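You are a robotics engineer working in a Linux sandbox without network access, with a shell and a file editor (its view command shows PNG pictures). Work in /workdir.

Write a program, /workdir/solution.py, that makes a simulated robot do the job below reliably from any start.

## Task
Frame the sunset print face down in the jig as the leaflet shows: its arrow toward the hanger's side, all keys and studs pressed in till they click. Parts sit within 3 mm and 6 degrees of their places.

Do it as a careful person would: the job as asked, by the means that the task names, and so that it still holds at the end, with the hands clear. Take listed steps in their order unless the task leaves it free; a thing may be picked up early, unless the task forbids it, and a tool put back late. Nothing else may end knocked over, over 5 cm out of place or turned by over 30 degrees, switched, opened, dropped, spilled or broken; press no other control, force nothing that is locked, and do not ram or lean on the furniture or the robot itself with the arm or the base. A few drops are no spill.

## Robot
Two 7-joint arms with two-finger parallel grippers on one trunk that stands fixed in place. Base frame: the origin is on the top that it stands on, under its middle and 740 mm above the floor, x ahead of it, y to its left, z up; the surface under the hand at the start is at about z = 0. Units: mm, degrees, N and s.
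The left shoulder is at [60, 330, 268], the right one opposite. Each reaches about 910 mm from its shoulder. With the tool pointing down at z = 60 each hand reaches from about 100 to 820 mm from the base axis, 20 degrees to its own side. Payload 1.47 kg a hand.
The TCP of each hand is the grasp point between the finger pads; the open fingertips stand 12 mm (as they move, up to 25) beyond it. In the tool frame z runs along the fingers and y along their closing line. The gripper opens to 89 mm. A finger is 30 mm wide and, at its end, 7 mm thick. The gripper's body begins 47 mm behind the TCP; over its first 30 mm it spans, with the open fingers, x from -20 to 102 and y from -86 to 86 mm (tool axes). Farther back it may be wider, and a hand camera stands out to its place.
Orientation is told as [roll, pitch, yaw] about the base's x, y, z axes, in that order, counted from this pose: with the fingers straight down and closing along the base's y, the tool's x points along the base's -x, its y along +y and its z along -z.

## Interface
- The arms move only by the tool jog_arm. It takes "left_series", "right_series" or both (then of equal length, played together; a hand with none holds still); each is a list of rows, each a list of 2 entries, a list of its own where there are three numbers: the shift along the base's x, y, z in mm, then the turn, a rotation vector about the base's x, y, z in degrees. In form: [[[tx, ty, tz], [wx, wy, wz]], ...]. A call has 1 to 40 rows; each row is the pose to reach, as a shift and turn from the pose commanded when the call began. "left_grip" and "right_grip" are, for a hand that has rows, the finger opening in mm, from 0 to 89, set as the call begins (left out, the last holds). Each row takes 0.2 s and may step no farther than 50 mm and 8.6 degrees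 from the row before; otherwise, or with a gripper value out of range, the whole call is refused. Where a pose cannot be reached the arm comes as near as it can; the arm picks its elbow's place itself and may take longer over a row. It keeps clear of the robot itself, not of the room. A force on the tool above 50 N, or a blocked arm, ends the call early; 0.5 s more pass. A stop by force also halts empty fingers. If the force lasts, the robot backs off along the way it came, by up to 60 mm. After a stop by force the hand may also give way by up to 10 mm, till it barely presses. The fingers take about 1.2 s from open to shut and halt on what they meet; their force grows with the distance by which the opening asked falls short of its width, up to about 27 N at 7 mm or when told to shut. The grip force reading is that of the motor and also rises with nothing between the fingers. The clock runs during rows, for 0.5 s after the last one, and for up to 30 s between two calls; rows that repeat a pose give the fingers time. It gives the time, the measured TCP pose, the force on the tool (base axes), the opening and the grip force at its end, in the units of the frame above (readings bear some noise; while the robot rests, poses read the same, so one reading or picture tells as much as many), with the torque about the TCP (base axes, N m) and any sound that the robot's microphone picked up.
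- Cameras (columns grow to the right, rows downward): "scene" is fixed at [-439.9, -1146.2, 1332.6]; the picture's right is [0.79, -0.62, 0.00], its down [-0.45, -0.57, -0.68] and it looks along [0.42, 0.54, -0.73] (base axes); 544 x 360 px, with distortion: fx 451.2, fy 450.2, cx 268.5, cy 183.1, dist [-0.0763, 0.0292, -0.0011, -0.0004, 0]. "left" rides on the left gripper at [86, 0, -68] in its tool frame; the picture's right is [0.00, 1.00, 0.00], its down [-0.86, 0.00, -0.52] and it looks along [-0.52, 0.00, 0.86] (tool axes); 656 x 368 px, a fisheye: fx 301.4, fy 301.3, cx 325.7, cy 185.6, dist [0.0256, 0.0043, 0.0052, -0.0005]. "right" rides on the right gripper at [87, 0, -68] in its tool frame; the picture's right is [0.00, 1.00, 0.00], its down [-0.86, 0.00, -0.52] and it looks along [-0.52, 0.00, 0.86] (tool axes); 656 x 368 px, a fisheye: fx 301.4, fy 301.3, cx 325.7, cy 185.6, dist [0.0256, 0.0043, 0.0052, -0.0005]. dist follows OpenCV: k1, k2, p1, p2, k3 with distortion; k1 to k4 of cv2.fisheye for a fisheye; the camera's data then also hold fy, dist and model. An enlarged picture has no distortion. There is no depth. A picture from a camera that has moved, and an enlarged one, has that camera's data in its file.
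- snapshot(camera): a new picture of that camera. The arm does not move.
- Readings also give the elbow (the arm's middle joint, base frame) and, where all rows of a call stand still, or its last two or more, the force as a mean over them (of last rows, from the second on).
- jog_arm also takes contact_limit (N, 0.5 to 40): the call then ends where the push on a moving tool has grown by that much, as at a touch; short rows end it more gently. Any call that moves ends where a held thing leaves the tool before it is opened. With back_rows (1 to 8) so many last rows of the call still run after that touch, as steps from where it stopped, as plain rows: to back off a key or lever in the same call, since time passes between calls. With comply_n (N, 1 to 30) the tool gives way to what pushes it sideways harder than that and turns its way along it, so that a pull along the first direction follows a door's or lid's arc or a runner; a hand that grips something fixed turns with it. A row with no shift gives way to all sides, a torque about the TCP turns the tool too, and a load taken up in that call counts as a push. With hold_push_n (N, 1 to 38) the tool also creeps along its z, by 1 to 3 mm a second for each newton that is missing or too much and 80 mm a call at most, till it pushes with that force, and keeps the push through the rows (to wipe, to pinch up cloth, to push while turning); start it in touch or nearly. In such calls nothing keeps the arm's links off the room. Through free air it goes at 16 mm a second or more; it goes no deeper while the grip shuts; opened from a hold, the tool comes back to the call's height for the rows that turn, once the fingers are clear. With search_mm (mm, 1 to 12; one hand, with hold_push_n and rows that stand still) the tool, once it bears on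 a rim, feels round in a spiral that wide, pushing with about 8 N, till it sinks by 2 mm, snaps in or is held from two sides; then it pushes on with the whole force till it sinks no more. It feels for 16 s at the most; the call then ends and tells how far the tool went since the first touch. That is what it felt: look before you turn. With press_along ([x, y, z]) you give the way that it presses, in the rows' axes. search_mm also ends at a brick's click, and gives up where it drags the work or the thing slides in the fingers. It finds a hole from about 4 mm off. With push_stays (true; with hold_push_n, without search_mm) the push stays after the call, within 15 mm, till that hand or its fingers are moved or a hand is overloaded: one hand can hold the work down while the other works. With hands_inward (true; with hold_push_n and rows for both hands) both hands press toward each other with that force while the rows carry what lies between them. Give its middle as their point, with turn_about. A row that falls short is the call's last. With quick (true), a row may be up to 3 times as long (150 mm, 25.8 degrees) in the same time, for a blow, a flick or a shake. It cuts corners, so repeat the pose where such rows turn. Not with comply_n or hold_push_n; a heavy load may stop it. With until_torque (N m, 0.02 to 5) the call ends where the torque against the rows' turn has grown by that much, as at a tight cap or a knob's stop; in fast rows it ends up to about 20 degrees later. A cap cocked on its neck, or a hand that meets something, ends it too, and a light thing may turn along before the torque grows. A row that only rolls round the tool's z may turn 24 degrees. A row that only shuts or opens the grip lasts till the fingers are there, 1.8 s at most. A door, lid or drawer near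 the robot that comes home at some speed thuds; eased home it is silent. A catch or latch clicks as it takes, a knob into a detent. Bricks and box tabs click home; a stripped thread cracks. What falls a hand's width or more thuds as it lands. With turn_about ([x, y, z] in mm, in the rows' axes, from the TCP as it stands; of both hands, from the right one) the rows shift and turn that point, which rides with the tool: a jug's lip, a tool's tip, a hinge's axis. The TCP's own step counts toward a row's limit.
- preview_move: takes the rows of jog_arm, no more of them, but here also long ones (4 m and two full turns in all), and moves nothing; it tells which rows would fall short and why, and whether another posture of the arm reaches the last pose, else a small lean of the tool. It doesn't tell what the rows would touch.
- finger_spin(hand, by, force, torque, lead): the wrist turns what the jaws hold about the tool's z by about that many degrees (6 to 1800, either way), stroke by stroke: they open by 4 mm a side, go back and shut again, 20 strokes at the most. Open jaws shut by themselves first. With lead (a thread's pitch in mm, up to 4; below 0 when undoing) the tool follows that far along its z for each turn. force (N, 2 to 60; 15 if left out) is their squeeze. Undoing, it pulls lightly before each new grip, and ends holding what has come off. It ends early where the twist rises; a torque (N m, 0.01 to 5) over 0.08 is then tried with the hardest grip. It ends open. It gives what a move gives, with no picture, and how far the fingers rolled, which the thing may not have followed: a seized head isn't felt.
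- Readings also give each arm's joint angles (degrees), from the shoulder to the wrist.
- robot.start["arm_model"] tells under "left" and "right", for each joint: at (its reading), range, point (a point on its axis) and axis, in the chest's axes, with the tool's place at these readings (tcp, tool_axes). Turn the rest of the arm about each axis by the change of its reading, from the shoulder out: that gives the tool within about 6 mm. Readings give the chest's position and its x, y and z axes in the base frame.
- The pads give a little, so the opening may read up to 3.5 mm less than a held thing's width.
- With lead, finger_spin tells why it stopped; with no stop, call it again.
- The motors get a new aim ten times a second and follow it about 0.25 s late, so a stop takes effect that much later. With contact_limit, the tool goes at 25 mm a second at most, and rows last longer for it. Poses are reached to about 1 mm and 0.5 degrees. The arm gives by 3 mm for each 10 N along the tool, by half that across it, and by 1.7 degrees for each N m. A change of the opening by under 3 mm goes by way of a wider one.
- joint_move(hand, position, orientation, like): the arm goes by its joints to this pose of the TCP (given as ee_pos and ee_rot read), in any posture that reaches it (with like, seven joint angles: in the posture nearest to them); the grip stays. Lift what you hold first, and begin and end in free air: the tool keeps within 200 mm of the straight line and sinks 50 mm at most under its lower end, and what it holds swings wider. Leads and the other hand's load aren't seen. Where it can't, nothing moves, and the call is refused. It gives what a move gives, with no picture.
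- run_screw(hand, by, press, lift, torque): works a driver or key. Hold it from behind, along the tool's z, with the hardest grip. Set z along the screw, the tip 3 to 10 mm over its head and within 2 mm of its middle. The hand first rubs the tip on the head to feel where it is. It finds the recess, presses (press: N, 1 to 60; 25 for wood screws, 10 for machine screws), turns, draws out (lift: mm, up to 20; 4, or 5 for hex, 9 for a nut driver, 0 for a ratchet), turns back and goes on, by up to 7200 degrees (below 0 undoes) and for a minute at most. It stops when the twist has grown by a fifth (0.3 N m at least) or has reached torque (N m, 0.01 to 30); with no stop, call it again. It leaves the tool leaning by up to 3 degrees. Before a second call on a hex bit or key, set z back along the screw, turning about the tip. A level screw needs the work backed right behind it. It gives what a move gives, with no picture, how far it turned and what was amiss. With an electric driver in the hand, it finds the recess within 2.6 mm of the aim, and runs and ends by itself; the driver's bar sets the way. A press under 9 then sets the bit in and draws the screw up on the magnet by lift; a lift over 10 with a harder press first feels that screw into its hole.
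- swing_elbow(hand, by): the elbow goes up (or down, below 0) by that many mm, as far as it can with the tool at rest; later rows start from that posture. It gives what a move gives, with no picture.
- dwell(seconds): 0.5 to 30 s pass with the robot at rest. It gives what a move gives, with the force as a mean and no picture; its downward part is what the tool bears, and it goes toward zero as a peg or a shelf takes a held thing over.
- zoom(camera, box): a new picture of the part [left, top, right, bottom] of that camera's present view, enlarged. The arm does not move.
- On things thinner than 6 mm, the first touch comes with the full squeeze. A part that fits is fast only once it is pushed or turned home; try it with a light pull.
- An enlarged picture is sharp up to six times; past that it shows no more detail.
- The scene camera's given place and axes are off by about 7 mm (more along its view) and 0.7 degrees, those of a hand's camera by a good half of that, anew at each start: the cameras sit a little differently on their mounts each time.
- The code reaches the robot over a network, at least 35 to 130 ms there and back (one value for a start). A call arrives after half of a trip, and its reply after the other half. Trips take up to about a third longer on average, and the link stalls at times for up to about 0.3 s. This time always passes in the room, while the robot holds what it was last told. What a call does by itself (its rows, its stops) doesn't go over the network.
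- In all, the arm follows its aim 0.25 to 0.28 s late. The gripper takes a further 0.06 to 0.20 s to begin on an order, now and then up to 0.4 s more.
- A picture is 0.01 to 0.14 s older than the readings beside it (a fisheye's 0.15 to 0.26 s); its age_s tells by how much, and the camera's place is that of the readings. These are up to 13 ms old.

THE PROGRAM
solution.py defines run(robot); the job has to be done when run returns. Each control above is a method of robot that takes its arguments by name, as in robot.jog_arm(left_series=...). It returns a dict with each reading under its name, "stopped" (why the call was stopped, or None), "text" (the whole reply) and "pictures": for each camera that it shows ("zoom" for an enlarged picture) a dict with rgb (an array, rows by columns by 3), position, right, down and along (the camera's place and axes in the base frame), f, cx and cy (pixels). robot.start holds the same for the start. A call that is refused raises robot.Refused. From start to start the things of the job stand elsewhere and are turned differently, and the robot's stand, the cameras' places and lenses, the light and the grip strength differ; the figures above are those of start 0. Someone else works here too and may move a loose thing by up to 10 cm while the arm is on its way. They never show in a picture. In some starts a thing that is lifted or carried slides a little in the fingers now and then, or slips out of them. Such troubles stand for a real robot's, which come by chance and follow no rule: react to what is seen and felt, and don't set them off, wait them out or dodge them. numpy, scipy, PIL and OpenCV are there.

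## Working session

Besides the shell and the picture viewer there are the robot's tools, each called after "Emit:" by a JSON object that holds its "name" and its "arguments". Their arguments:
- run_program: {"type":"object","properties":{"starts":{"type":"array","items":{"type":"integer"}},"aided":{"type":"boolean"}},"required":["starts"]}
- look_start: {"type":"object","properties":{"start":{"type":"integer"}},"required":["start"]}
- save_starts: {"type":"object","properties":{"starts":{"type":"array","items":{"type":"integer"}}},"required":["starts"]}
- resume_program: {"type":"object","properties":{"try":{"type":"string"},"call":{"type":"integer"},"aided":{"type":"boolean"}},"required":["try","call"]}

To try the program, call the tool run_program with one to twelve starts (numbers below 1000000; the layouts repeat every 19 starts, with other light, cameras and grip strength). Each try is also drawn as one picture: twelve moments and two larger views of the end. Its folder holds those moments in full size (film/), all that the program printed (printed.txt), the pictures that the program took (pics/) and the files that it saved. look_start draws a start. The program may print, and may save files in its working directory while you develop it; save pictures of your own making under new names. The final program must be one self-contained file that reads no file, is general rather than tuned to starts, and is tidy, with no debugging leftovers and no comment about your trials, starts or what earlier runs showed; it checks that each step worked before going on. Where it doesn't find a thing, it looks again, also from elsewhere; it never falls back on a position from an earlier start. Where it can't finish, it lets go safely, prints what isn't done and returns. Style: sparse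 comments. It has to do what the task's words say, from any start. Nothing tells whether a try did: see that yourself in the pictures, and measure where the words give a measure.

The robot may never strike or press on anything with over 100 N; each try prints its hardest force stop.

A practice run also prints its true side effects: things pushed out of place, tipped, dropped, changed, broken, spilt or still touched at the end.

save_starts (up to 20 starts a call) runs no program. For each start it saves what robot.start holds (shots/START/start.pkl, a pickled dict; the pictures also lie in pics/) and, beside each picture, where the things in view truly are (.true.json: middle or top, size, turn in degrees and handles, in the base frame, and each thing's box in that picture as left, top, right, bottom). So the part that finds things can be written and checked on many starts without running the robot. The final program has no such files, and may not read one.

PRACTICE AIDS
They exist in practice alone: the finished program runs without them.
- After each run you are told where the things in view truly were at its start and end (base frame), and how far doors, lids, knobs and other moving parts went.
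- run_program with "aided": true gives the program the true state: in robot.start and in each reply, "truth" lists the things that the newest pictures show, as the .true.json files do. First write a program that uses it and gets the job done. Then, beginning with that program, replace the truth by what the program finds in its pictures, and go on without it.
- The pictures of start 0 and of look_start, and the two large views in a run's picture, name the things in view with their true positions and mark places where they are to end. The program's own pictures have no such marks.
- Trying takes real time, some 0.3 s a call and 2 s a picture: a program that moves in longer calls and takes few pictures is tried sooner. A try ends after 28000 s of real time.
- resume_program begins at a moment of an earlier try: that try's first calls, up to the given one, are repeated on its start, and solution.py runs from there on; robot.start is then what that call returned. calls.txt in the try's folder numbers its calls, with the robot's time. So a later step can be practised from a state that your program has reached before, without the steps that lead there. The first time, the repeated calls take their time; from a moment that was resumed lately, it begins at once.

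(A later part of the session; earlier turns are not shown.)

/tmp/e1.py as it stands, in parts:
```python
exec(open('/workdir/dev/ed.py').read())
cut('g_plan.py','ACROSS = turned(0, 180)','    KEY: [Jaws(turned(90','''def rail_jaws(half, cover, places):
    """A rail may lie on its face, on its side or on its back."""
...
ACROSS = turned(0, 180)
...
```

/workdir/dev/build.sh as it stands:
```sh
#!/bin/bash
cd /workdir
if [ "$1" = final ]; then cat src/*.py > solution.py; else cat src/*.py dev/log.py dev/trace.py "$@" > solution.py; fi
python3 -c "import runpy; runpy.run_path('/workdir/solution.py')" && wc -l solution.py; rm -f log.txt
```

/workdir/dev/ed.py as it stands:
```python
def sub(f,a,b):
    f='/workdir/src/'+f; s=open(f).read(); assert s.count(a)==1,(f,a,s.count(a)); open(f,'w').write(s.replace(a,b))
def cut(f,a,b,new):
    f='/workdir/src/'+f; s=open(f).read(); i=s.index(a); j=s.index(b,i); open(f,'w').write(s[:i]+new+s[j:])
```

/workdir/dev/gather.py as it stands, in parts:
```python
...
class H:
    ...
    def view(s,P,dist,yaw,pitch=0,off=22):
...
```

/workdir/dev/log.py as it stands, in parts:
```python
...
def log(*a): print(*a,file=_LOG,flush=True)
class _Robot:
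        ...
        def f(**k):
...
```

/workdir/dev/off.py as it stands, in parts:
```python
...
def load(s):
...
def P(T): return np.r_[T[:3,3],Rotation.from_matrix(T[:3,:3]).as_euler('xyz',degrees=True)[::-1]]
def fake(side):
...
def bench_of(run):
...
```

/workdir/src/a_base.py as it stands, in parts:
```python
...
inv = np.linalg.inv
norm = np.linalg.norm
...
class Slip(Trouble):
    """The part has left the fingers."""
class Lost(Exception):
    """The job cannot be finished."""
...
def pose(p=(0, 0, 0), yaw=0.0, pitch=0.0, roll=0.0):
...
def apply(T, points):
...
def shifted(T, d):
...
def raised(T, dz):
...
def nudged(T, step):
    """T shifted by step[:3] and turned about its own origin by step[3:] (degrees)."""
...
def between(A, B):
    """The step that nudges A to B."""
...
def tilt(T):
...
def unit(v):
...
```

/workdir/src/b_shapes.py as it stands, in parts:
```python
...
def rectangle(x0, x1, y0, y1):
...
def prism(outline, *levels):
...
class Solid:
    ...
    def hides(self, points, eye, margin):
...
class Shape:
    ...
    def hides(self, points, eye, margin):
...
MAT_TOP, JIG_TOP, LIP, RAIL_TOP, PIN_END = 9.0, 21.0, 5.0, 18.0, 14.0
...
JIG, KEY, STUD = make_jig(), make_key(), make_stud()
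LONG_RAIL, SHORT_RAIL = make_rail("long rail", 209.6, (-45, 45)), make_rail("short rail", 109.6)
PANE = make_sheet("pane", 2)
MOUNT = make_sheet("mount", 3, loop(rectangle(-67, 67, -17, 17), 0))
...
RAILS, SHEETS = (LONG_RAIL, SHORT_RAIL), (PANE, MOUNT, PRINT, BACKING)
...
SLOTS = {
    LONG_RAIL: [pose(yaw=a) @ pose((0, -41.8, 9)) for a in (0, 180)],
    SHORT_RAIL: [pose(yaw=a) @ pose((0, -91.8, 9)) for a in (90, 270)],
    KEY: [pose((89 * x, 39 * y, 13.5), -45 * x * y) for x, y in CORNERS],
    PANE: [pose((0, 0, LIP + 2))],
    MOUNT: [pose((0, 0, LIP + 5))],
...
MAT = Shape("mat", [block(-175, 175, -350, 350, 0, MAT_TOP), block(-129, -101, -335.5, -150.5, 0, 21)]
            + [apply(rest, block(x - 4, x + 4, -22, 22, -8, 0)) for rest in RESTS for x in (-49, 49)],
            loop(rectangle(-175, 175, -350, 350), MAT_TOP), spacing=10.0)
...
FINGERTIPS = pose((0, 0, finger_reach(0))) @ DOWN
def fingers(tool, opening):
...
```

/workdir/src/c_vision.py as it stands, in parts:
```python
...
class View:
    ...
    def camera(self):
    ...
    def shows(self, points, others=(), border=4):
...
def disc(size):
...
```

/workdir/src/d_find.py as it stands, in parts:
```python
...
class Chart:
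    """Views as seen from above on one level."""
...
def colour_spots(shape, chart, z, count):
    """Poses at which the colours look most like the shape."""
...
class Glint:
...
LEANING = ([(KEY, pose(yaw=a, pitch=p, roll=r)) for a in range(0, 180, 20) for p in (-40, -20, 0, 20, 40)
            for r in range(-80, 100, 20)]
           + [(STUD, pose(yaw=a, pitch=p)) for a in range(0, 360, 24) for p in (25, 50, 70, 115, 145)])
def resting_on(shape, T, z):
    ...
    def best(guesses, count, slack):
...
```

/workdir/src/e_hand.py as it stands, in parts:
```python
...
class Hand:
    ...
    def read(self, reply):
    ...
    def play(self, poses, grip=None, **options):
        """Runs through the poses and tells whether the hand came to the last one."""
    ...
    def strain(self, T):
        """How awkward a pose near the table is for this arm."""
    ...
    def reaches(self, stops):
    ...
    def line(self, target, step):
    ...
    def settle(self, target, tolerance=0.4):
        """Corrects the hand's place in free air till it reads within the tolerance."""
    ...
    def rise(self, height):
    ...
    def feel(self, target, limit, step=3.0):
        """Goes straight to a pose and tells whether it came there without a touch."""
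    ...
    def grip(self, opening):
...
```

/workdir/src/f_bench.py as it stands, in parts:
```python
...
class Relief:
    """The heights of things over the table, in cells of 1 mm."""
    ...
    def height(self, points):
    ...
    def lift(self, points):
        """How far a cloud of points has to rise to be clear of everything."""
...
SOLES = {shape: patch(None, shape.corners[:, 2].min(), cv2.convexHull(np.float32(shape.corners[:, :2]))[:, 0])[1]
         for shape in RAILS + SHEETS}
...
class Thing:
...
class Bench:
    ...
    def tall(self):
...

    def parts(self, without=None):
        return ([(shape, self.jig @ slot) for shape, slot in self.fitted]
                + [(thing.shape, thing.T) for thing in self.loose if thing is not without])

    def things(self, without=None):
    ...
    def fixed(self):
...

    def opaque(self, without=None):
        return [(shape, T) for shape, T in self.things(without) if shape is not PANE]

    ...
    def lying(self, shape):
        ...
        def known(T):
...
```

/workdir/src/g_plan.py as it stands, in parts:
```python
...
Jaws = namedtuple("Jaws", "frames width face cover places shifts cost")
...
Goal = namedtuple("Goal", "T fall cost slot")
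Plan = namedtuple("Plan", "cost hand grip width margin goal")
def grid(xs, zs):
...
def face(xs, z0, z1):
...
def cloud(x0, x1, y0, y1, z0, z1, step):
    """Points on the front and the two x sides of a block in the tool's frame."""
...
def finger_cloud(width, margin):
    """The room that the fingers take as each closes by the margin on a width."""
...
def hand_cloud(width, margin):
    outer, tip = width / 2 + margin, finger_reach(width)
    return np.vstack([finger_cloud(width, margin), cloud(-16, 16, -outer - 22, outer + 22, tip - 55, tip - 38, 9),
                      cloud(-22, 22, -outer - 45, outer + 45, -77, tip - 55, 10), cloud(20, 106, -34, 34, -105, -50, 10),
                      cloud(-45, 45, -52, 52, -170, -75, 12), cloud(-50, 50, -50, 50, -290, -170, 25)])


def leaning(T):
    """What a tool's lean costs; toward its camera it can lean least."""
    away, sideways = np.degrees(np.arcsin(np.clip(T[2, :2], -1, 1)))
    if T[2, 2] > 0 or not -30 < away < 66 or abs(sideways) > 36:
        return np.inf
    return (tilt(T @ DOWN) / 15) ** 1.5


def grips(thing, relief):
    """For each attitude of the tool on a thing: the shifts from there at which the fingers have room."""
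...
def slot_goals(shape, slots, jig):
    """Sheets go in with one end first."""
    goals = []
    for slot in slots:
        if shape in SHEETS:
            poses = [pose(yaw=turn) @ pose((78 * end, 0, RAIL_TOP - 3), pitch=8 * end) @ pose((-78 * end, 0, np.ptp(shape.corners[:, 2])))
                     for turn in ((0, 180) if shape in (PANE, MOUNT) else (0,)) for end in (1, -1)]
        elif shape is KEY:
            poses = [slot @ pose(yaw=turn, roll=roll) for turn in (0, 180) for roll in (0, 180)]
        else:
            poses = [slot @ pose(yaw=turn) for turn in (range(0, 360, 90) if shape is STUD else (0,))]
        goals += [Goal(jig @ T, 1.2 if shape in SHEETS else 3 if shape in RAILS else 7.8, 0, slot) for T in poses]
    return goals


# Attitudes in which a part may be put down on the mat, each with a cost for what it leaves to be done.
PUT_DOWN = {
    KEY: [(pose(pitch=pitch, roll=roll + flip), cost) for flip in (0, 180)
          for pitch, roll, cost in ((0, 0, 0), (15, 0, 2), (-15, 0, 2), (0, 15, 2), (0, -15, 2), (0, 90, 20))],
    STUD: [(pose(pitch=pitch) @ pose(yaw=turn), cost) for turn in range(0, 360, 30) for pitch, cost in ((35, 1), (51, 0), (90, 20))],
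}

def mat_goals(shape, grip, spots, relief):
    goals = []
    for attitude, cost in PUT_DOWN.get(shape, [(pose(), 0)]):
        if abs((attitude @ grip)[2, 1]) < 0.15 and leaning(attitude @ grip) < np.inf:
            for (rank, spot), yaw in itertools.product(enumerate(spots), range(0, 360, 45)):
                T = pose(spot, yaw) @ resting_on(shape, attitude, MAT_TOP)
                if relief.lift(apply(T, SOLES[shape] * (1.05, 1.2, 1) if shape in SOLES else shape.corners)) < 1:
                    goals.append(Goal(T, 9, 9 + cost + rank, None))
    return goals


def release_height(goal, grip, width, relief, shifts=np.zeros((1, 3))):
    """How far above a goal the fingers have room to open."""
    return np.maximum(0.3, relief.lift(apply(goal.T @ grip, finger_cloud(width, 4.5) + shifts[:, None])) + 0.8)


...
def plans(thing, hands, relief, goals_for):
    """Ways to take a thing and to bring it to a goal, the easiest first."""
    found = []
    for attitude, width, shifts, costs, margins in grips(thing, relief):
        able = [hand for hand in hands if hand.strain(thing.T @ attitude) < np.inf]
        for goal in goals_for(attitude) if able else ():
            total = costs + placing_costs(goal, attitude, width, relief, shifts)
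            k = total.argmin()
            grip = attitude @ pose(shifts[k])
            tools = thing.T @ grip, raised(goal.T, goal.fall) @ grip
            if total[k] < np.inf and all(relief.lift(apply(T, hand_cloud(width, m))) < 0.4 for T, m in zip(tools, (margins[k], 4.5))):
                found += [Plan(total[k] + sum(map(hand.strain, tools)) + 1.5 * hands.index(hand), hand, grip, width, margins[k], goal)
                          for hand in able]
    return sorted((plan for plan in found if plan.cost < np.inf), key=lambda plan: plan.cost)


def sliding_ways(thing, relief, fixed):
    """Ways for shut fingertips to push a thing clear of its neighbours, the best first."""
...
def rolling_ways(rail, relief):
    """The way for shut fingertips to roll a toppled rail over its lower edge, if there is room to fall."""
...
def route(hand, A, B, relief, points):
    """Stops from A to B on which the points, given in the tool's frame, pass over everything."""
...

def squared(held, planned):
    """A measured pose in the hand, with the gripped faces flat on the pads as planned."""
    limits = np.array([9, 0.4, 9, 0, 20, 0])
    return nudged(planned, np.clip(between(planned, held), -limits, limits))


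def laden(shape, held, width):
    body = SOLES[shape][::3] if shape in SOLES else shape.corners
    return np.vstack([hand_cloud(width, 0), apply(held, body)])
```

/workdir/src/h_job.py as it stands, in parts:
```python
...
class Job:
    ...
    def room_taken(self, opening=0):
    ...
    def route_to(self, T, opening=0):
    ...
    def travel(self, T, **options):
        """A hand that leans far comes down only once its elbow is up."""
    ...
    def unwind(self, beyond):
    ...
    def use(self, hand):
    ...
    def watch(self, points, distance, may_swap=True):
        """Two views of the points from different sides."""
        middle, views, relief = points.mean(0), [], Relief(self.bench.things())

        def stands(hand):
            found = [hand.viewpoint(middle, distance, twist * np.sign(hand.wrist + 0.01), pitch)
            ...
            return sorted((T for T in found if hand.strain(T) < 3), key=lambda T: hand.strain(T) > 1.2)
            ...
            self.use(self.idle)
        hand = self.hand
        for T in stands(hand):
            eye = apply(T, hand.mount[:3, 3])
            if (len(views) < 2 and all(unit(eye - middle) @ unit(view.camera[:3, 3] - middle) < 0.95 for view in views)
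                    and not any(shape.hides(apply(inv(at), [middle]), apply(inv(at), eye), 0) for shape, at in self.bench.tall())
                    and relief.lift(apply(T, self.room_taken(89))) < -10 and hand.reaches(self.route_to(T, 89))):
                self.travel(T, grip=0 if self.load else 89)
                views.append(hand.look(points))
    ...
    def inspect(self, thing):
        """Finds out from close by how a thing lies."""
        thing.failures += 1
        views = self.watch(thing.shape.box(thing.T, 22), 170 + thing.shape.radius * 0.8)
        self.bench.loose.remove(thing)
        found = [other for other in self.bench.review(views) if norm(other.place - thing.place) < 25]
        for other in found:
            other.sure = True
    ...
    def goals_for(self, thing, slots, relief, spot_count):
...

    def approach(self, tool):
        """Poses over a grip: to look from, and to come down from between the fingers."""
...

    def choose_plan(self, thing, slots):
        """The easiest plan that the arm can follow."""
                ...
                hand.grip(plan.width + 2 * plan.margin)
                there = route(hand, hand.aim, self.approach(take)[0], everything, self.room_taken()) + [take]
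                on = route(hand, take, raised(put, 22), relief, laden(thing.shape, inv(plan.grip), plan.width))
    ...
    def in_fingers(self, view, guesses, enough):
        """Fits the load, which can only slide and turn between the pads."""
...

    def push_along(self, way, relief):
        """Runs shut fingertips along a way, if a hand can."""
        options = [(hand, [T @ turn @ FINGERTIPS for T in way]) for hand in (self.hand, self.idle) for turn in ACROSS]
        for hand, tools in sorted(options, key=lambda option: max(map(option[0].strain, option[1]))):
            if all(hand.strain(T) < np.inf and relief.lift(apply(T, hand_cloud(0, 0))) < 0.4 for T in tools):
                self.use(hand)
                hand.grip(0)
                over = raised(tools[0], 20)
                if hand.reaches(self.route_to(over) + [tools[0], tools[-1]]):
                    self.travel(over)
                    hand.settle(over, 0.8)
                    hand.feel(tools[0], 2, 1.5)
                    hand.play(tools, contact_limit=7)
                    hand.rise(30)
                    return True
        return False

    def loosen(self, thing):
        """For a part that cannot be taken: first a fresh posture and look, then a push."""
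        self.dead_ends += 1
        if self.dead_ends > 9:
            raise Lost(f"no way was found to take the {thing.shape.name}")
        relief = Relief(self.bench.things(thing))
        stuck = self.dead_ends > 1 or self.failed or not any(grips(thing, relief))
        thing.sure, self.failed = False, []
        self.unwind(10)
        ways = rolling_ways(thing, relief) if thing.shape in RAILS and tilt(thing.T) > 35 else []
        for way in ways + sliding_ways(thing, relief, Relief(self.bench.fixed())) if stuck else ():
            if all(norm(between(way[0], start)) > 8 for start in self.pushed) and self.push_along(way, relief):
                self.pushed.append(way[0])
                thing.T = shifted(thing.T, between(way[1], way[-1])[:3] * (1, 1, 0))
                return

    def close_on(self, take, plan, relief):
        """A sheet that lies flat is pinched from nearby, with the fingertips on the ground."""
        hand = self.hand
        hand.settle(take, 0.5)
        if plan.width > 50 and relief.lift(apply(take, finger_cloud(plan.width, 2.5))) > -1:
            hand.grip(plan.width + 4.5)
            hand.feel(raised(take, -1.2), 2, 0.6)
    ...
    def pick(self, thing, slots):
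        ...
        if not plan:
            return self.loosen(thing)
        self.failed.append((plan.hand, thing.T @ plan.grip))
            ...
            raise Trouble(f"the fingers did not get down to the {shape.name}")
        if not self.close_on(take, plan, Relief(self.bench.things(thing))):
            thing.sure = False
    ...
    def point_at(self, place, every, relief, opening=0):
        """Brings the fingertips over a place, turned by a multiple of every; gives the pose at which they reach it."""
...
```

```bash
cd /workdir; cat >> /tmp/e1.py <<'E'
sub('g_plan.py','''PUT_DOWN = {
''','''PUT_DOWN = {
    **{rail: [(pose(roll=roll), 0) for roll in (0, 90, 180)] for rail in RAILS},
    **{sheet: [(pose(), 0)] for sheet in SHEETS},
''')
cut('g_plan.py','def mat_goals(','def release_height','''def room_on_mat(shape, attitude):
    """What has to be free under a part, and beside a rail that is still to be rolled over."""
    if shape in SOLES:
        return np.vstack([SOLES[shape] * (1.05, 1.2, 0) + (0, y, MAT_TOP) for y in (0, tilt(attitude) / 4)])
    return apply(resting_on(shape, attitude, MAT_TOP), shape.corners)


def mat_goals(shape, grip, spots, relief):
    goals = []
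    for attitude, cost in PUT_DOWN[shape]:
        if abs((attitude @ grip)[2, 1]) < 0.15 and leaning(attitude @ grip) < np.inf:
            room = room_on_mat(shape, attitude)
            for (rank, spot), yaw in itertools.product(enumerate(spots), range(0, 360, 45)):
                if relief.lift(apply(pose(spot, yaw), room)) < 1:
                    goals.append(Goal(pose(spot, yaw) @ resting_on(shape, attitude, MAT_TOP), 9, 9 + cost + rank, None))
    return goals


''')
sub('g_plan.py','''    body = SOLES[shape][::3] if shape in SOLES else shape.corners
''','''    levels = shape.corners[:, 2]
    body = prism(SOLES[shape][::4, :2], levels.min(), levels.max()) if shape in SOLES else shape.corners
''')
cut('h_job.py','    def push_along(','    def close_on(','''    def push_along(self, way, relief):
        """Runs shut fingertips along a way, if a hand can."""
        options = [(hand, [T @ turn @ FINGERTIPS for T in way]) for hand in (self.hand, self.idle) for turn in ACROSS]
        for hand, tools in sorted(options, key=lambda option: max(map(option[0].strain, option[1]))):
            if all(hand.strain(T) < np.inf and relief.lift(apply(T, hand_cloud(0, 0))) < 0.4 for T in tools):
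                self.use(hand)
                hand.grip(0)
                over = raised(tools[0], 20)
                if hand.reaches(self.route_to(over) + [tools[0], tools[-1]]):
                    self.travel(over)
                    hand.settle(over, 0.8)
                    hand.feel(tools[0], 2, 1.5)
                    hand.play(tools, contact_limit=7)
                    hand.rise(30)
                    return True
        return False

    def push(self, thing, ways, relief):
        """Pushes a thing by the first way that has not been tried on it."""
        for way in ways:
            if all(norm(between(way[0], start)) > 8 for start in self.pushed) and self.push_along(way, relief):
                self.pushed.append(way[0])
                moved = between(way[1], self.hand.tool @ inv(FINGERTIPS))[:3] * (1, 1, 0)
                thing.T, thing.sure = shifted(thing.T, moved), False
                return True
        return False

    def loosen(self, thing, relief):
        """For a part that cannot be taken: first a fresh posture and look, then a push."""
        self.dead_ends += 1
        if self.dead_ends > 9:
            raise Lost(f"no way was found to take the {thing.shape.name}")
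        stuck = self.dead_ends > 1 or self.failed or not any(grips(thing, relief))
        thing.sure, self.failed = False, []
        self.unwind(10)
        if stuck:
            self.push(thing, sliding_ways(thing, relief, Relief(self.bench.fixed())), relief)

''')
sub('h_job.py','''        thing.failures += 1
        if thing.shape is STUD and abs(thing.T[2, 2]) < 0.99:''','''        thing.failures += 1
        relief = Relief(self.bench.things(thing))
        if thing.shape in RAILS and tilt(thing.T) > 35 and self.push(thing, rolling_ways(thing, relief), relief):
            return
        if thing.shape is STUD and abs(thing.T[2, 2]) < 0.99:''')
sub('h_job.py','return self.loosen(thing)','return self.loosen(thing, relief)')
sub('h_job.py','self.close_on(take, plan, Relief(self.bench.things(thing)))','self.close_on(take, plan, relief)')
E
python3 /tmp/e1.py; cat > /tmp/u4.py <<'E'
exec(open('/workdir/dev/off.py').read())
import time
for run,sh,p in (('022_start147',LONG_RAIL,(311.1,94,21.9,-94.6,0.2,89.9)),('022_start140',LONG_RAIL,(395.8,-31.6,21.8,-4.2,-.4,90.7)),('022_start152',LONG_RAIL,(317.7,-60.2,21.7,-94.5,.4,90.3)),
   ('022_start149',LONG_RAIL,(315.9,103.3,18,85.9,0,180)),('022_start149',SHORT_RAIL,(315.9,103.3,18,85.9,0,180)),('022_start147',SHORT_RAIL,(320,94,21.9,-90,0.2,89.9))):
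    b=bench_of(run); t=b.lying(sh)[0]; t.T=pose(p[:3],*p[3:]); rel=Relief(b.things(t))
    j=Job.__new__(Job); j.bench=b
    print(run,sh.name,'roll',len(rolling_ways(t,rel)))
    for n in (1,3):
        t0=time.time(); f=plans(t,[fake('left'),fake('right')],rel,j.goals_for(t,SLOTS[sh],rel,n))
        print('  ',n,len(f),round(time.time()-t0,1),f and (round(f[0].cost,1),f[0].width,f[0].margin,P(f[0].goal.T), len(rolling_ways(Thing(sh,f[0].goal.T),rel))))
E
OMP_NUM_THREADS=1 python3 /tmp/u4.py
```

```text
022_start147 long rail roll 0
   1 660 0.6 (np.float64(10.6), 18, np.float64(5.0), array([ 372., -169.,   22., -135.,    0.,   90.]), 3)
   3 1561 1.1 (np.float64(10.6), 18, np.float64(5.0), array([ 372., -169.,   22., -135.,    0.,   90.]), 3)
022_start140 long rail roll 0
   1 214 0.4 (np.float64(11.3), 18, np.float64(8.0), array([ 327., -155.,   22.,  -90.,    0.,   90.]), 3)
   3 838 0.6 (np.float64(11.3), 18, np.float64(8.0), array([ 327., -155.,   22.,  -90.,    0.,   90.]), 3)
022_start152 long rail roll 0
   1 175 0.4 (np.float64(12.0), 18, np.float64(8.0), array([ 312., -275.,   22.,   90.,    0.,   90.]), 3)
   3 386 0.6 (np.float64(12.0), 18, np.float64(8.0), array([ 312., -275.,   22.,   90.,    0.,   90.]), 3)
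022_start149 long rail roll 3
   1 0 0.4 []
   3 0 0.5 []
022_start149 short rail roll 0
   1 352 0.4 (np.float64(14.6), 31, np.float64(8.0), array([ 356., -164.,   18.,  135.,    0.,  180.]), 3)
   3 385 0.5 (np.float64(14.6), 31, np.float64(8.0), array([ 356., -164.,   18.,  135.,    0.,  180.]), 3)
022_start147 short rail roll 3
   1 1062 0.9 (np.float64(10.8), 18, np.float64(8.0), array([ 372., -169.,   22.,  -45.,   -0.,   90.]), 3)
   3 2256 1.8 (np.float64(10.8), 18, np.float64(8.0), array([ 372., -169.,   22.,  -45.,   -0.,   90.]), 3)
```

```bash
cd /workdir; python3 - <<'E'
exec(open('/workdir/dev/ed.py').read())
sub('g_plan.py','for y in (0, tilt(attitude) / 4)])','for y in (0, min(18, tilt(attitude)))])')
E
OMP_NUM_THREADS=1 python3 /tmp/u4.py | sed -n 10,12p; dev/build.sh final; awk 'length>125' solution.py | wc -l;  awk 'length>120' solution.py | wc -l; awk '{print length}' solution.py | sort -n | tail -3
```

```text
022_start149 long rail roll 3
   1 0 0.2 []
   3 168 0.4 (np.float64(16.2), 31, np.float64(8.0), array([280., 106.,  18.,  90.,   0., 180.]), 3)
1896 solution.py
16
26
138
141
143
```

```bash
cd /workdir; awk 'length>120{print FILENAME":"FNR": "$0}' src/*.py; python3 - <<'E'
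import ast,re
s=open('/workdir/solution.py').read(); t=ast.parse(s)
names=set()
for n in ast.walk(t):
    if isinstance(n,(ast.FunctionDef,ast.ClassDef)): names.add(n.name)
    if isinstance(n,ast.Name) and isinstance(n.ctx,ast.Store): names.add(n.id)
    if isinstance(n,ast.Attribute) and isinstance(n.ctx,ast.Store): names.add(n.attr)
    if isinstance(n,ast.alias): names.add((n.asname or n.name))
print([n for n in names if len(re.findall(r'\b'+re.escape(n)+r'\b',s))<2])
for f in ast.walk(t):
    if isinstance(f,ast.FunctionDef):
        st={n.id for n in ast.walk(f) if isinstance(n,ast.Name) and isinstance(n.ctx,ast.Store)}|{a.arg for a in f.args.args}
        ld={n.id for n in ast.walk(f) if isinstance(n,ast.Name) and isinstance(n.ctx,ast.Load)}
        if st-ld-{'_'}: print(f.name,st-ld-{'_'})
E
```

```text
src/c_vision.py:60:         green, warm = (cv2.morphologyEx(level @ np.float32(mix), cv2.MORPH_TOPHAT, disc(15)) for mix in ((-0.4, 1, -0.6), (1, 0, -1)))
src/d_find.py:93:     grey = cv2.morphologyEx(cv2.morphologyEx(np.uint8(grey), cv2.MORPH_CLOSE, np.ones((3, 3))), cv2.MORPH_OPEN, np.ones((5, 5)))
src/d_find.py:119:         hits = np.concatenate([sample(v.mask(colour), v.pixels(points)[None])[0][v.shows(points, others)] for v in views])
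src/d_find.py:217:         leaning = best([(s, resting_on(s, shifted(T, point), min(floors))) for s, T in LEANING], 8, (5, 5, 2, 15, 15, 15))
src/e_hand.py:105:         poses[-1:] = [nudged(stops[-1], last * share) for share in (0.3, 0.08, 0.02)[:3 * rest]] + [stops[-1]] * (1 + rest)
src/e_hand.py:136:         self.play(self.line(raised(self.aim, 6), 4) + [raised(self.aim, z) for z in np.linspace(12, height, 3)] + [raised(self.aim, height)])
src/e_hand.py:155:         uv = unit(q[:, :2]) * angle * (1 + self.lens["dist"][0] * angle ** 2) * self.lens["f"] + (self.lens["cx"], self.lens["cy"])
src/f_bench.py:124:         return [*self.tall(), (MAT, self.mat), (JIG, self.jig), *((shape, self.jig @ slot) for shape, slot in self.fitted)]
src/f_bench.py:173:         for guesses in itertools.zip_longest(*(colour_spots(shape, Chart(views, z, self.tall()), z, count) for z in levels)):
src/f_bench.py:190:                     yield Thing(shape, T, tilt(T) < 1 and abs(apply(T, shape.corners)[:, 2].min() - relief.height(T[:3, 3])) < 2)
src/g_plan.py:26:                  cover, places, grid([0], range(-1, 6)), 0) for roll, y, width in ((0, 0, 26), (90, 0, 18), (180, 2.5, 31))]
src/g_plan.py:62:                       cloud(-22, 22, -outer - 45, outer + 45, -77, tip - 55, 10), cloud(20, 106, -34, 34, -105, -50, 10),
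src/g_plan.py:102:             poses = [pose(yaw=turn) @ pose((78 * end, 0, RAIL_TOP - 3), pitch=8 * end) @ pose((-78 * end, 0, np.ptp(shape.corners[:, 2])))
src/g_plan.py:118:     STUD: [(pose(pitch=pitch) @ pose(yaw=turn), cost) for turn in range(0, 360, 30) for pitch, cost in ((35, 1), (51, 0), (90, 20))],
src/g_plan.py:163:             if total[k] < np.inf and all(relief.lift(apply(T, hand_cloud(width, m))) < 0.4 for T, m in zip(tools, (margins[k], 4.5))):
src/g_plan.py:164:                 found += [Plan(total[k] + sum(map(hand.strain, tools)) + 1.5 * hands.index(hand), hand, grip, width, margins[k], goal)
src/h_job.py:12:         return above < 16 and turn < 4 and (abs(T[0, 3]) < 60 and abs(T[1, 3]) < 6 or abs(T[0, 3]) < 6 and abs(T[1, 3]) < 20)
src/h_job.py:37:         return route(self.hand, self.hand.aim, T, Relief(self.bench.things() if self.bench else []), self.room_taken(opening))
src/h_job.py:81:         corner = min(apply(jig, prism(rectangle(-92, 92, -45, 45), 45)), key=lambda p: norm(p - hand.shoulder - (200, 0, 0)))
src/h_job.py:130:                     and not any(shape.hides(apply(inv(at), [middle]), apply(inv(at), eye), 0) for shape, at in self.bench.tall())
src/h_job.py:185:             return plan.cost + 0.8 * sum(hand is plan.hand for hand, _ in refused) + 2 * bool(refused and plan.hand is not self.hand)
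src/h_job.py:310:         now, now_share = self.in_fingers(view, [nudged(seen, np.array([x, 0, z, 0, a * turn, 0])) for x, z, a in steps], 0.8 * share)
src/h_job.py:369:             ways = {LONG_RAIL: self.lay_long_rail, SHORT_RAIL: self.lay_short_rail, KEY: self.plug_in, STUD: self.plug_in}
src/h_job.py:378:         level, tipped = (entry @ pose((102, 2, up - 7), pitch=pitch) @ pose((-105, 0, 9)) @ inv(self.held) for pitch in (0, 3))
src/h_job.py:440:         for x, y, turn in [(0, 78.5, 90), (0, 78.5, 270)] + [(x, 28.5, turn) for turn in (0, 180) for x in ((55, -55) if all_round else (0,))]:
src/h_job.py:465:             top = self.point_at(raised(place, shape.corners[:, 2].max()), 180 if shape in SOLES else 30, relief, 36 * (shape is MOUNT))
['run']
approach {'self'}
```

```bash
cd /workdir; python3 - <<'E'
exec(open('/workdir/dev/ed.py').read())
sub('c_vision.py','''disc(15)) for mix in ((-0.4''','''disc(15))
                       for mix in ((-0.4''')
sub('d_find.py','''    grey = cv2.morphologyEx(cv2.morphologyEx(np.uint8(grey), cv2.MORPH_CLOSE, np.ones((3, 3))), cv2.MORPH_OPEN, np.ones((5, 5)))
''','''    grey = cv2.morphologyEx(np.uint8(grey), cv2.MORPH_CLOSE, np.ones((3, 3)))
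    grey = cv2.morphologyEx(grey, cv2.MORPH_OPEN, np.ones((5, 5)))
''')
sub('d_find.py','''[v.shows(points, others)] for v in views])''','''[v.shows(points, others)]
                               for v in views])''')
sub('d_find.py','''        leaning = best([(s, resting_on(s, shifted(T, point), min(floors))) for s, T in LEANING], 8, (5, 5, 2, 15, 15, 15))
        if leaning[0] > found[0] + 0.08:
            return leaning
''','''        guesses = [(s, resting_on(s, shifted(T, point), min(floors))) for s, T in LEANING]
        propped = best(guesses, 8, (5, 5, 2, 15, 15, 15))
        if propped[0] > found[0] + 0.08:
            return propped
''')
sub('e_hand.py','''        poses[-1:] = [nudged(stops[-1], last * share) for share in (0.3, 0.08, 0.02)[:3 * rest]] + [stops[-1]] * (1 + rest)
''','''        easing = [nudged(stops[-1], last * share) for share in (0.3, 0.08, 0.02) if rest]
        poses[-1:] = easing + [stops[-1]] * (1 + rest)
''')
sub('e_hand.py','''        self.play(self.line(raised(self.aim, 6), 4) + [raised(self.aim, z) for z in np.linspace(12, height, 3)] + [raised(self.aim, height)])
''','''        self.play([raised(self.aim, z) for z in (3, 6, *np.linspace(12, height, 3), height)])
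''')
sub('e_hand.py','''        uv = unit(q[:, :2]) * angle * (1 + self.lens["dist"][0] * angle ** 2) * self.lens["f"] + (self.lens["cx"], self.lens["cy"])
''','''        radius = self.lens["f"] * angle * (1 + self.lens["dist"][0] * angle ** 2)
        uv = unit(q[:, :2]) * radius + (self.lens["cx"], self.lens["cy"])
''')
cut('f_bench.py','    def parts(self','    def opaque(','''    def parts(self, *without):
        return ([(shape, self.jig @ slot) for shape, slot in self.fitted]
                + [(thing.shape, thing.T) for thing in self.loose if thing not in without])

    def things(self, *without):
        return [*self.tall(), (MAT, self.mat), (JIG, self.jig), *self.parts(*without)]

''')
sub('f_bench.py','''    def opaque(self, without=None):
        return [(shape, T) for shape, T in self.things(without) if''','''    def opaque(self, *without):
        return [(shape, T) for shape, T in self.things(*without) if''')
sub('h_job.py','Relief(self.bench.fixed())','Relief(self.bench.things(*self.bench.loose))')
sub('f_bench.py','''        for guesses in itertools.zip_longest(*(colour_spots(shape, Chart(views, z, self.tall()), z, count) for z in levels)):
''','''        spots = [colour_spots(shape, Chart(views, z, self.tall()), z, count) for z in levels]
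        for guesses in itertools.zip_longest(*spots):
''')
sub('f_bench.py','''                    yield Thing(shape, T, tilt(T) < 1 and abs(apply(T, shape.corners)[:, 2].min() - relief.height(T[:3, 3])) < 2)
''','''                    gap = apply(T, shape.corners)[:, 2].min() - relief.height(T[:3, 3])
                    yield Thing(shape, T, tilt(T) < 1 and abs(gap) < 2)
''')
cut('g_plan.py','    return [Jaws([pose((0, y, 0), roll=-roll)','\n\nACROSS','''    side, shifts = face(range(-half, half + 1, 2), -4, 9), grid([0], range(-1, 6))
    return [Jaws([pose((0, y, 0), roll=-roll) @ T for T in ACROSS], width, side, cover, places, shifts, 0)
            for roll, y, width in ((0, 0, 26), (90, 0, 18), (180, 2.5, 31))]
''')
cut('g_plan.py','    return np.vstack([finger_cloud(width, margin), cloud(','\n\ndef leaning','''    return np.vstack([finger_cloud(width, margin),
                      cloud(-16, 16, -outer - 22, outer + 22, tip - 55, tip - 38, 9),
                      cloud(-22, 22, -outer - 45, outer + 45, -77, tip - 55, 10),
                      cloud(20, 106, -34, 34, -105, -50, 10),
                      cloud(-45, 45, -52, 52, -170, -75, 12),
                      cloud(-50, 50, -50, 50, -290, -170, 25)])
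''')
cut('g_plan.py','            poses = [pose(yaw=turn) @ pose((78 * end','        elif shape is KEY','''            thickness = np.ptp(shape.corners[:, 2])
            dips = [pose((78 * end, 0, RAIL_TOP - 3), pitch=8 * end) @ pose((-78 * end, 0, thickness)) for end in (1, -1)]
            poses = [turn @ dip for turn in (ACROSS if shape in (PANE, MOUNT) else ACROSS[:1]) for dip in dips]
'''.replace('''thickness)) for end in (1, -1)]''','''thickness))
                    for end in (1, -1)]'''))
sub('g_plan.py','''for turn in range(0, 360, 30) for pitch, cost in''','''for turn in range(0, 360, 30)
           for pitch, cost in''')
cut('g_plan.py','            if total[k] < np.inf and all(','    return sorted((plan','''            if total[k] < np.inf and all(relief.lift(apply(T, hand_cloud(width, margin))) < 0.4
                                         for T, margin in zip(tools, (margins[k], 4.5))):
                for hand in able:
                    cost = total[k] + sum(map(hand.strain, tools)) + 1.5 * hands.index(hand)
                    found.append(Plan(cost, hand, grip, width, margins[k], goal))
''')
sub('h_job.py','''        return above < 16 and turn < 4 and (abs(T[0, 3]) < 60 and abs(T[1, 3]) < 6 or abs(T[0, 3]) < 6 and abs(T[1, 3]) < 20)
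''','''        x, y = abs(T[:2, 3])
        return above < 16 and turn < 4 and ((x < 60 and y < 6) or (x < 6 and y < 20))
''')
sub('h_job.py','''        return route(self.hand, self.hand.aim, T, Relief(self.bench.things() if self.bench else []), self.room_taken(opening))
''','''        relief = Relief(self.bench.things() if self.bench else [])
        return route(self.hand, self.hand.aim, T, relief, self.room_taken(opening))
''')
sub('h_job.py','''        corner = min(apply(jig, prism(rectangle(-92, 92, -45, 45), 45)), key=lambda p: norm(p - hand.shoulder - (200, 0, 0)))
''','''        corners = apply(jig, prism(rectangle(-92, 92, -45, 45), 45))
        corner = min(corners, key=lambda p: norm(p - hand.shoulder - (200, 0, 0)))
''')
cut('h_job.py','            if (len(views) < 2 and all(unit(eye','                self.travel(T, grip=0 if','''            fresh = all(unit(eye - middle) @ unit(view.camera[:3, 3] - middle) < 0.95 for view in views)
            hidden = any(s.hides(apply(inv(at), [middle]), apply(inv(at), eye), 0) for s, at in self.bench.tall())
            clear = relief.lift(apply(T, self.room_taken(89))) < -10
            if len(views) < 2 and fresh and clear and not hidden and hand.reaches(self.route_to(T, 89)):
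''')
sub('h_job.py','''            return plan.cost + 0.8 * sum(hand is plan.hand for hand, _ in refused) + 2 * bool(refused and plan.hand is not self.hand)
''','''            swap = bool(refused) and plan.hand is not self.hand
            return plan.cost + 0.8 * sum(hand is plan.hand for hand, _ in refused) + 2 * swap
''')
sub('h_job.py','''        now, now_share = self.in_fingers(view, [nudged(seen, np.array([x, 0, z, 0, a * turn, 0])) for x, z, a in steps], 0.8 * share)
''','''        guesses = [nudged(seen, np.array([x, 0, z, 0, a * turn, 0])) for x, z, a in steps]
        now, now_share = self.in_fingers(view, guesses, 0.8 * share)
''')
sub('h_job.py','''        try:
            ways = {LONG_RAIL: self.lay_long_rail, SHORT_RAIL: self.lay_short_rail, KEY: self.plug_in, STUD: self.plug_in}
''','''        ways = {LONG_RAIL: self.lay_long_rail, SHORT_RAIL: self.lay_short_rail, KEY: self.plug_in, STUD: self.plug_in}
        try:
''')
sub('h_job.py','''        level, tipped = (entry @ pose((102, 2, up - 7), pitch=pitch) @ pose((-105, 0, 9)) @ inv(self.held) for pitch in (0, 3))
''','''        level, tipped = (entry @ pose((102, 2, up - 7), pitch=pitch) @ pose((-105, 0, 9)) @ inv(self.held)
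                         for pitch in (0, 3))
''')
sub('h_job.py','''        hand = self.hand
        for x, y, turn in [(0, 78.5, 90), (0, 78.5, 270)] + [(x, 28.5, turn) for turn in (0, 180) for x in ((55, -55) if all_round else (0,))]:
''','''        hand, places = self.hand, (55, -55) if all_round else (0,)
        for x, y, turn in [(0, 78.5, 90), (0, 78.5, 270)] + [(x, 28.5, turn) for turn in (0, 180) for x in places]:
''')
sub('h_job.py','''            top = self.point_at(raised(place, shape.corners[:, 2].max()), 180 if shape in SOLES else 30, relief, 36 * (shape is MOUNT))
''','''            top = self.point_at(raised(place, shape.corners[:, 2].max()), 180 if shape in SOLES else 30, relief,
                                opening=36 if shape is MOUNT else 0)
''')
cut('h_job.py','    def approach(self, tool):','    def choose_plan','')
sub('g_plan.py','def squared(held','''def approach(tool):
    """Poses over a grip: to look from, and to come down from between the fingers."""
    out = unit((0, 0, 1) - tool[:3, 1] * tool[2, 1])
    return shifted(tool, out * 20 + (0, 0, 25)), shifted(tool, out * 20)


def squared(held''')
s=open('/workdir/src/h_job.py').read().replace('self.approach(','approach('); open('/workdir/src/h_job.py','w').write(s)
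E
awk 'length>120{print FILENAME":"FNR": "$0}' src/*.py; grep -n "things(\|parts(\|opaque(" src/*.py | grep -i "none"; grep -n "free_spots" src/*.py dev/*.py | cut -c1-120; OMP_NUM_THREADS=1 python3 /tmp/u4.py | sed -n 1,3p; cat dev/log.py; dev/build.sh
```

```text
src/f_bench.py:172:            found += [locate(shape, T, views, relief, self.opaque()) for T in guesses if T is not None and not known(T)]
src/f_bench.py:209:    def free_spots(self, without):
src/h_job.py:172:        in_jig, spots = slot_goals(thing.shape, slots, self.bench.jig), self.bench.free_spots(thing)[:s
dev/lay.py:12:            spot=b.free_spots(None)[int(r.integers(2))]
dev/lay2.py:11:            spot=b.free_spots(None)[int(r.integers(2))]
022_start147 long rail roll 0
   1 660 1.1 (np.float64(10.6), 18, np.float64(5.0), array([ 372., -169.,   22., -135.,    0.,   90.]), 3)
   3 1561 1.7 (np.float64(10.6), 18, np.float64(5.0), array([ 372., -169.,   22., -135.,    0.,   90.]), 3)
import pickle as _pk, time as _time
_LOG=open('log.txt','w'); _V=[]
np.set_printoptions(precision=2,suppress=True,linewidth=200)
def log(*a): print(*a,file=_LOG,flush=True)
class _Robot:
    def __init__(s,r): s.r=r; s.start=r.start; s.Refused=r.Refused; s.n=0; s.truth=r.start.get('truth'); s.t=0
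    def __getattr__(s,name):
        def f(**k):
            r=getattr(s.r,name)(**k); s.n+=1
            if r.get('truth'): s.truth=r['truth']
            if name=='jog_arm':
                d='left' if 'left_series' in k else 'right'; s.t=r['t']
                o={a:b for a,b in k.items() if 'series' not in a}
                tail=' | '.join(l for l in r['text'].split('\n') if l and not l.startswith(('left_','right_','chest','t:','head','left joints','right joints')))
                log(f"   #{s.n} t{r['t']:.0f} {d[0]} n{len(k[d+'_series'])} d{np.round(k[d+'_series'][-1][0],1)} {o or ''} -> {r[d+'_ee_pos']} {r[d+'_ee_rot']} F{r[d+'_force']} M{r[d+'_moment']} o{r[d+'_opening']} g{r[d+'_grasp_force']} J{[round(a) for a in r[d+'_joint angles']]} {tail[:400].replace('the force on the tool changed by as much as was asked; the commanded pose now lies on the row'+chr(39)+'s line, as far along as the tool got','touch')}".replace(', ',','))
            elif name=='preview_move': log(f"   #{s.n} preview {r['text'][:200]}")
            elif name in('joint_move','swing_elbow'): log(f"   #{s.n} t{r['t']:.0f} {name} {k} -> {r[k['hand']+'_ee_pos']} {r[k['hand']+'_ee_rot']} J{r[k['hand']+'_joint angles']} E{r[k['hand']+'_elbow']} {r['stopped']}")
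            else: log(f"   #{s.n} {name} v{len(_V)} {r.get('right_ee_pos','')}")
            return r
        return f
_vi=View.__init__
def _vinit(s,picture,hand):
    _vi(s,picture,hand); p=dict(picture); p['rgb']=cv2.imencode('.png',p['rgb'],[cv2.IMWRITE_PNG_COMPRESSION,1])[1]; s.n=len(_V); _V.append(1)
    with open('views.pk','ab') as f: _pk.dump(dict(pic=p,side=hand.side,tool=hand.tool,opening=hand.opening,mount=hand.mount,grey=hand.grey),f)
View.__init__=_vinit
def P(T): return np.r_[T[:3,3],Rotation.from_matrix(T[:3,:3]).as_euler('xyz',degrees=True)[::-1]]
1990 solution.py
```

```bash
cd /workdir; python3 - <<'E'
exec(open('/workdir/dev/ed.py').read())
sub('f_bench.py','''self.opaque()) for T in guesses if T is not None and not known(T)]''','''self.opaque())
                      for T in guesses if T is not None and not known(T)]''')
E
cat > dev/lay3.py <<'E'

# practice only: drops a rail over the jig's edge, twice at most, then goes on with the job
_deliver=Job.deliver
def _drop(s,stage):
    if not hasattr(s,'r'):
        s.r=np.random.default_rng(int(s.robot.start['pictures']['left']['rgb'].sum())); s.todo=[LONG_RAIL,SHORT_RAIL]
    r,h,b,sh=s.r,s.hand,s.bench,s.load.shape
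    if sh not in s.todo or s.width!=26: return _deliver(s,stage)
    s.todo.remove(sh); rel=Relief(b.things())
    for _ in range(40):
        k=int(r.choice([0,2,0,2,1,3])); T=b.jig@pose(yaw=90*k)@pose((r.uniform(-40,40),-(75,125)[k%2]-r.uniform(5,10),0),r.choice([0,0,0,180])+r.uniform(-6,6))
        tool=T@inv(s.held); tool=raised(tool,max(0,rel.lift(apply(tool,np.vstack([s.room_taken(),hand_cloud(s.width,8)])))+20))
        if T[0,3]<b.jig[0,3]+45 and T[1,3]<b.jig[1,3]+45 and tool[2,3]<110 and h.strain(tool)<3 and h.reaches(s.route_to(tool)): break
    else: return _deliver(s,stage)
    log('DROP',sh.name,P(tool@s.held).round(),int(s.robot.t))
    s.travel(tool); h.grip(s.width+16); h.play([h.aim]*3); h.rise(30); h.grip(0)
    raise Slip('let go')
Job.deliver=_drop
E
dev/build.sh dev/lay3.py
```

```text
2009 solution.py
```

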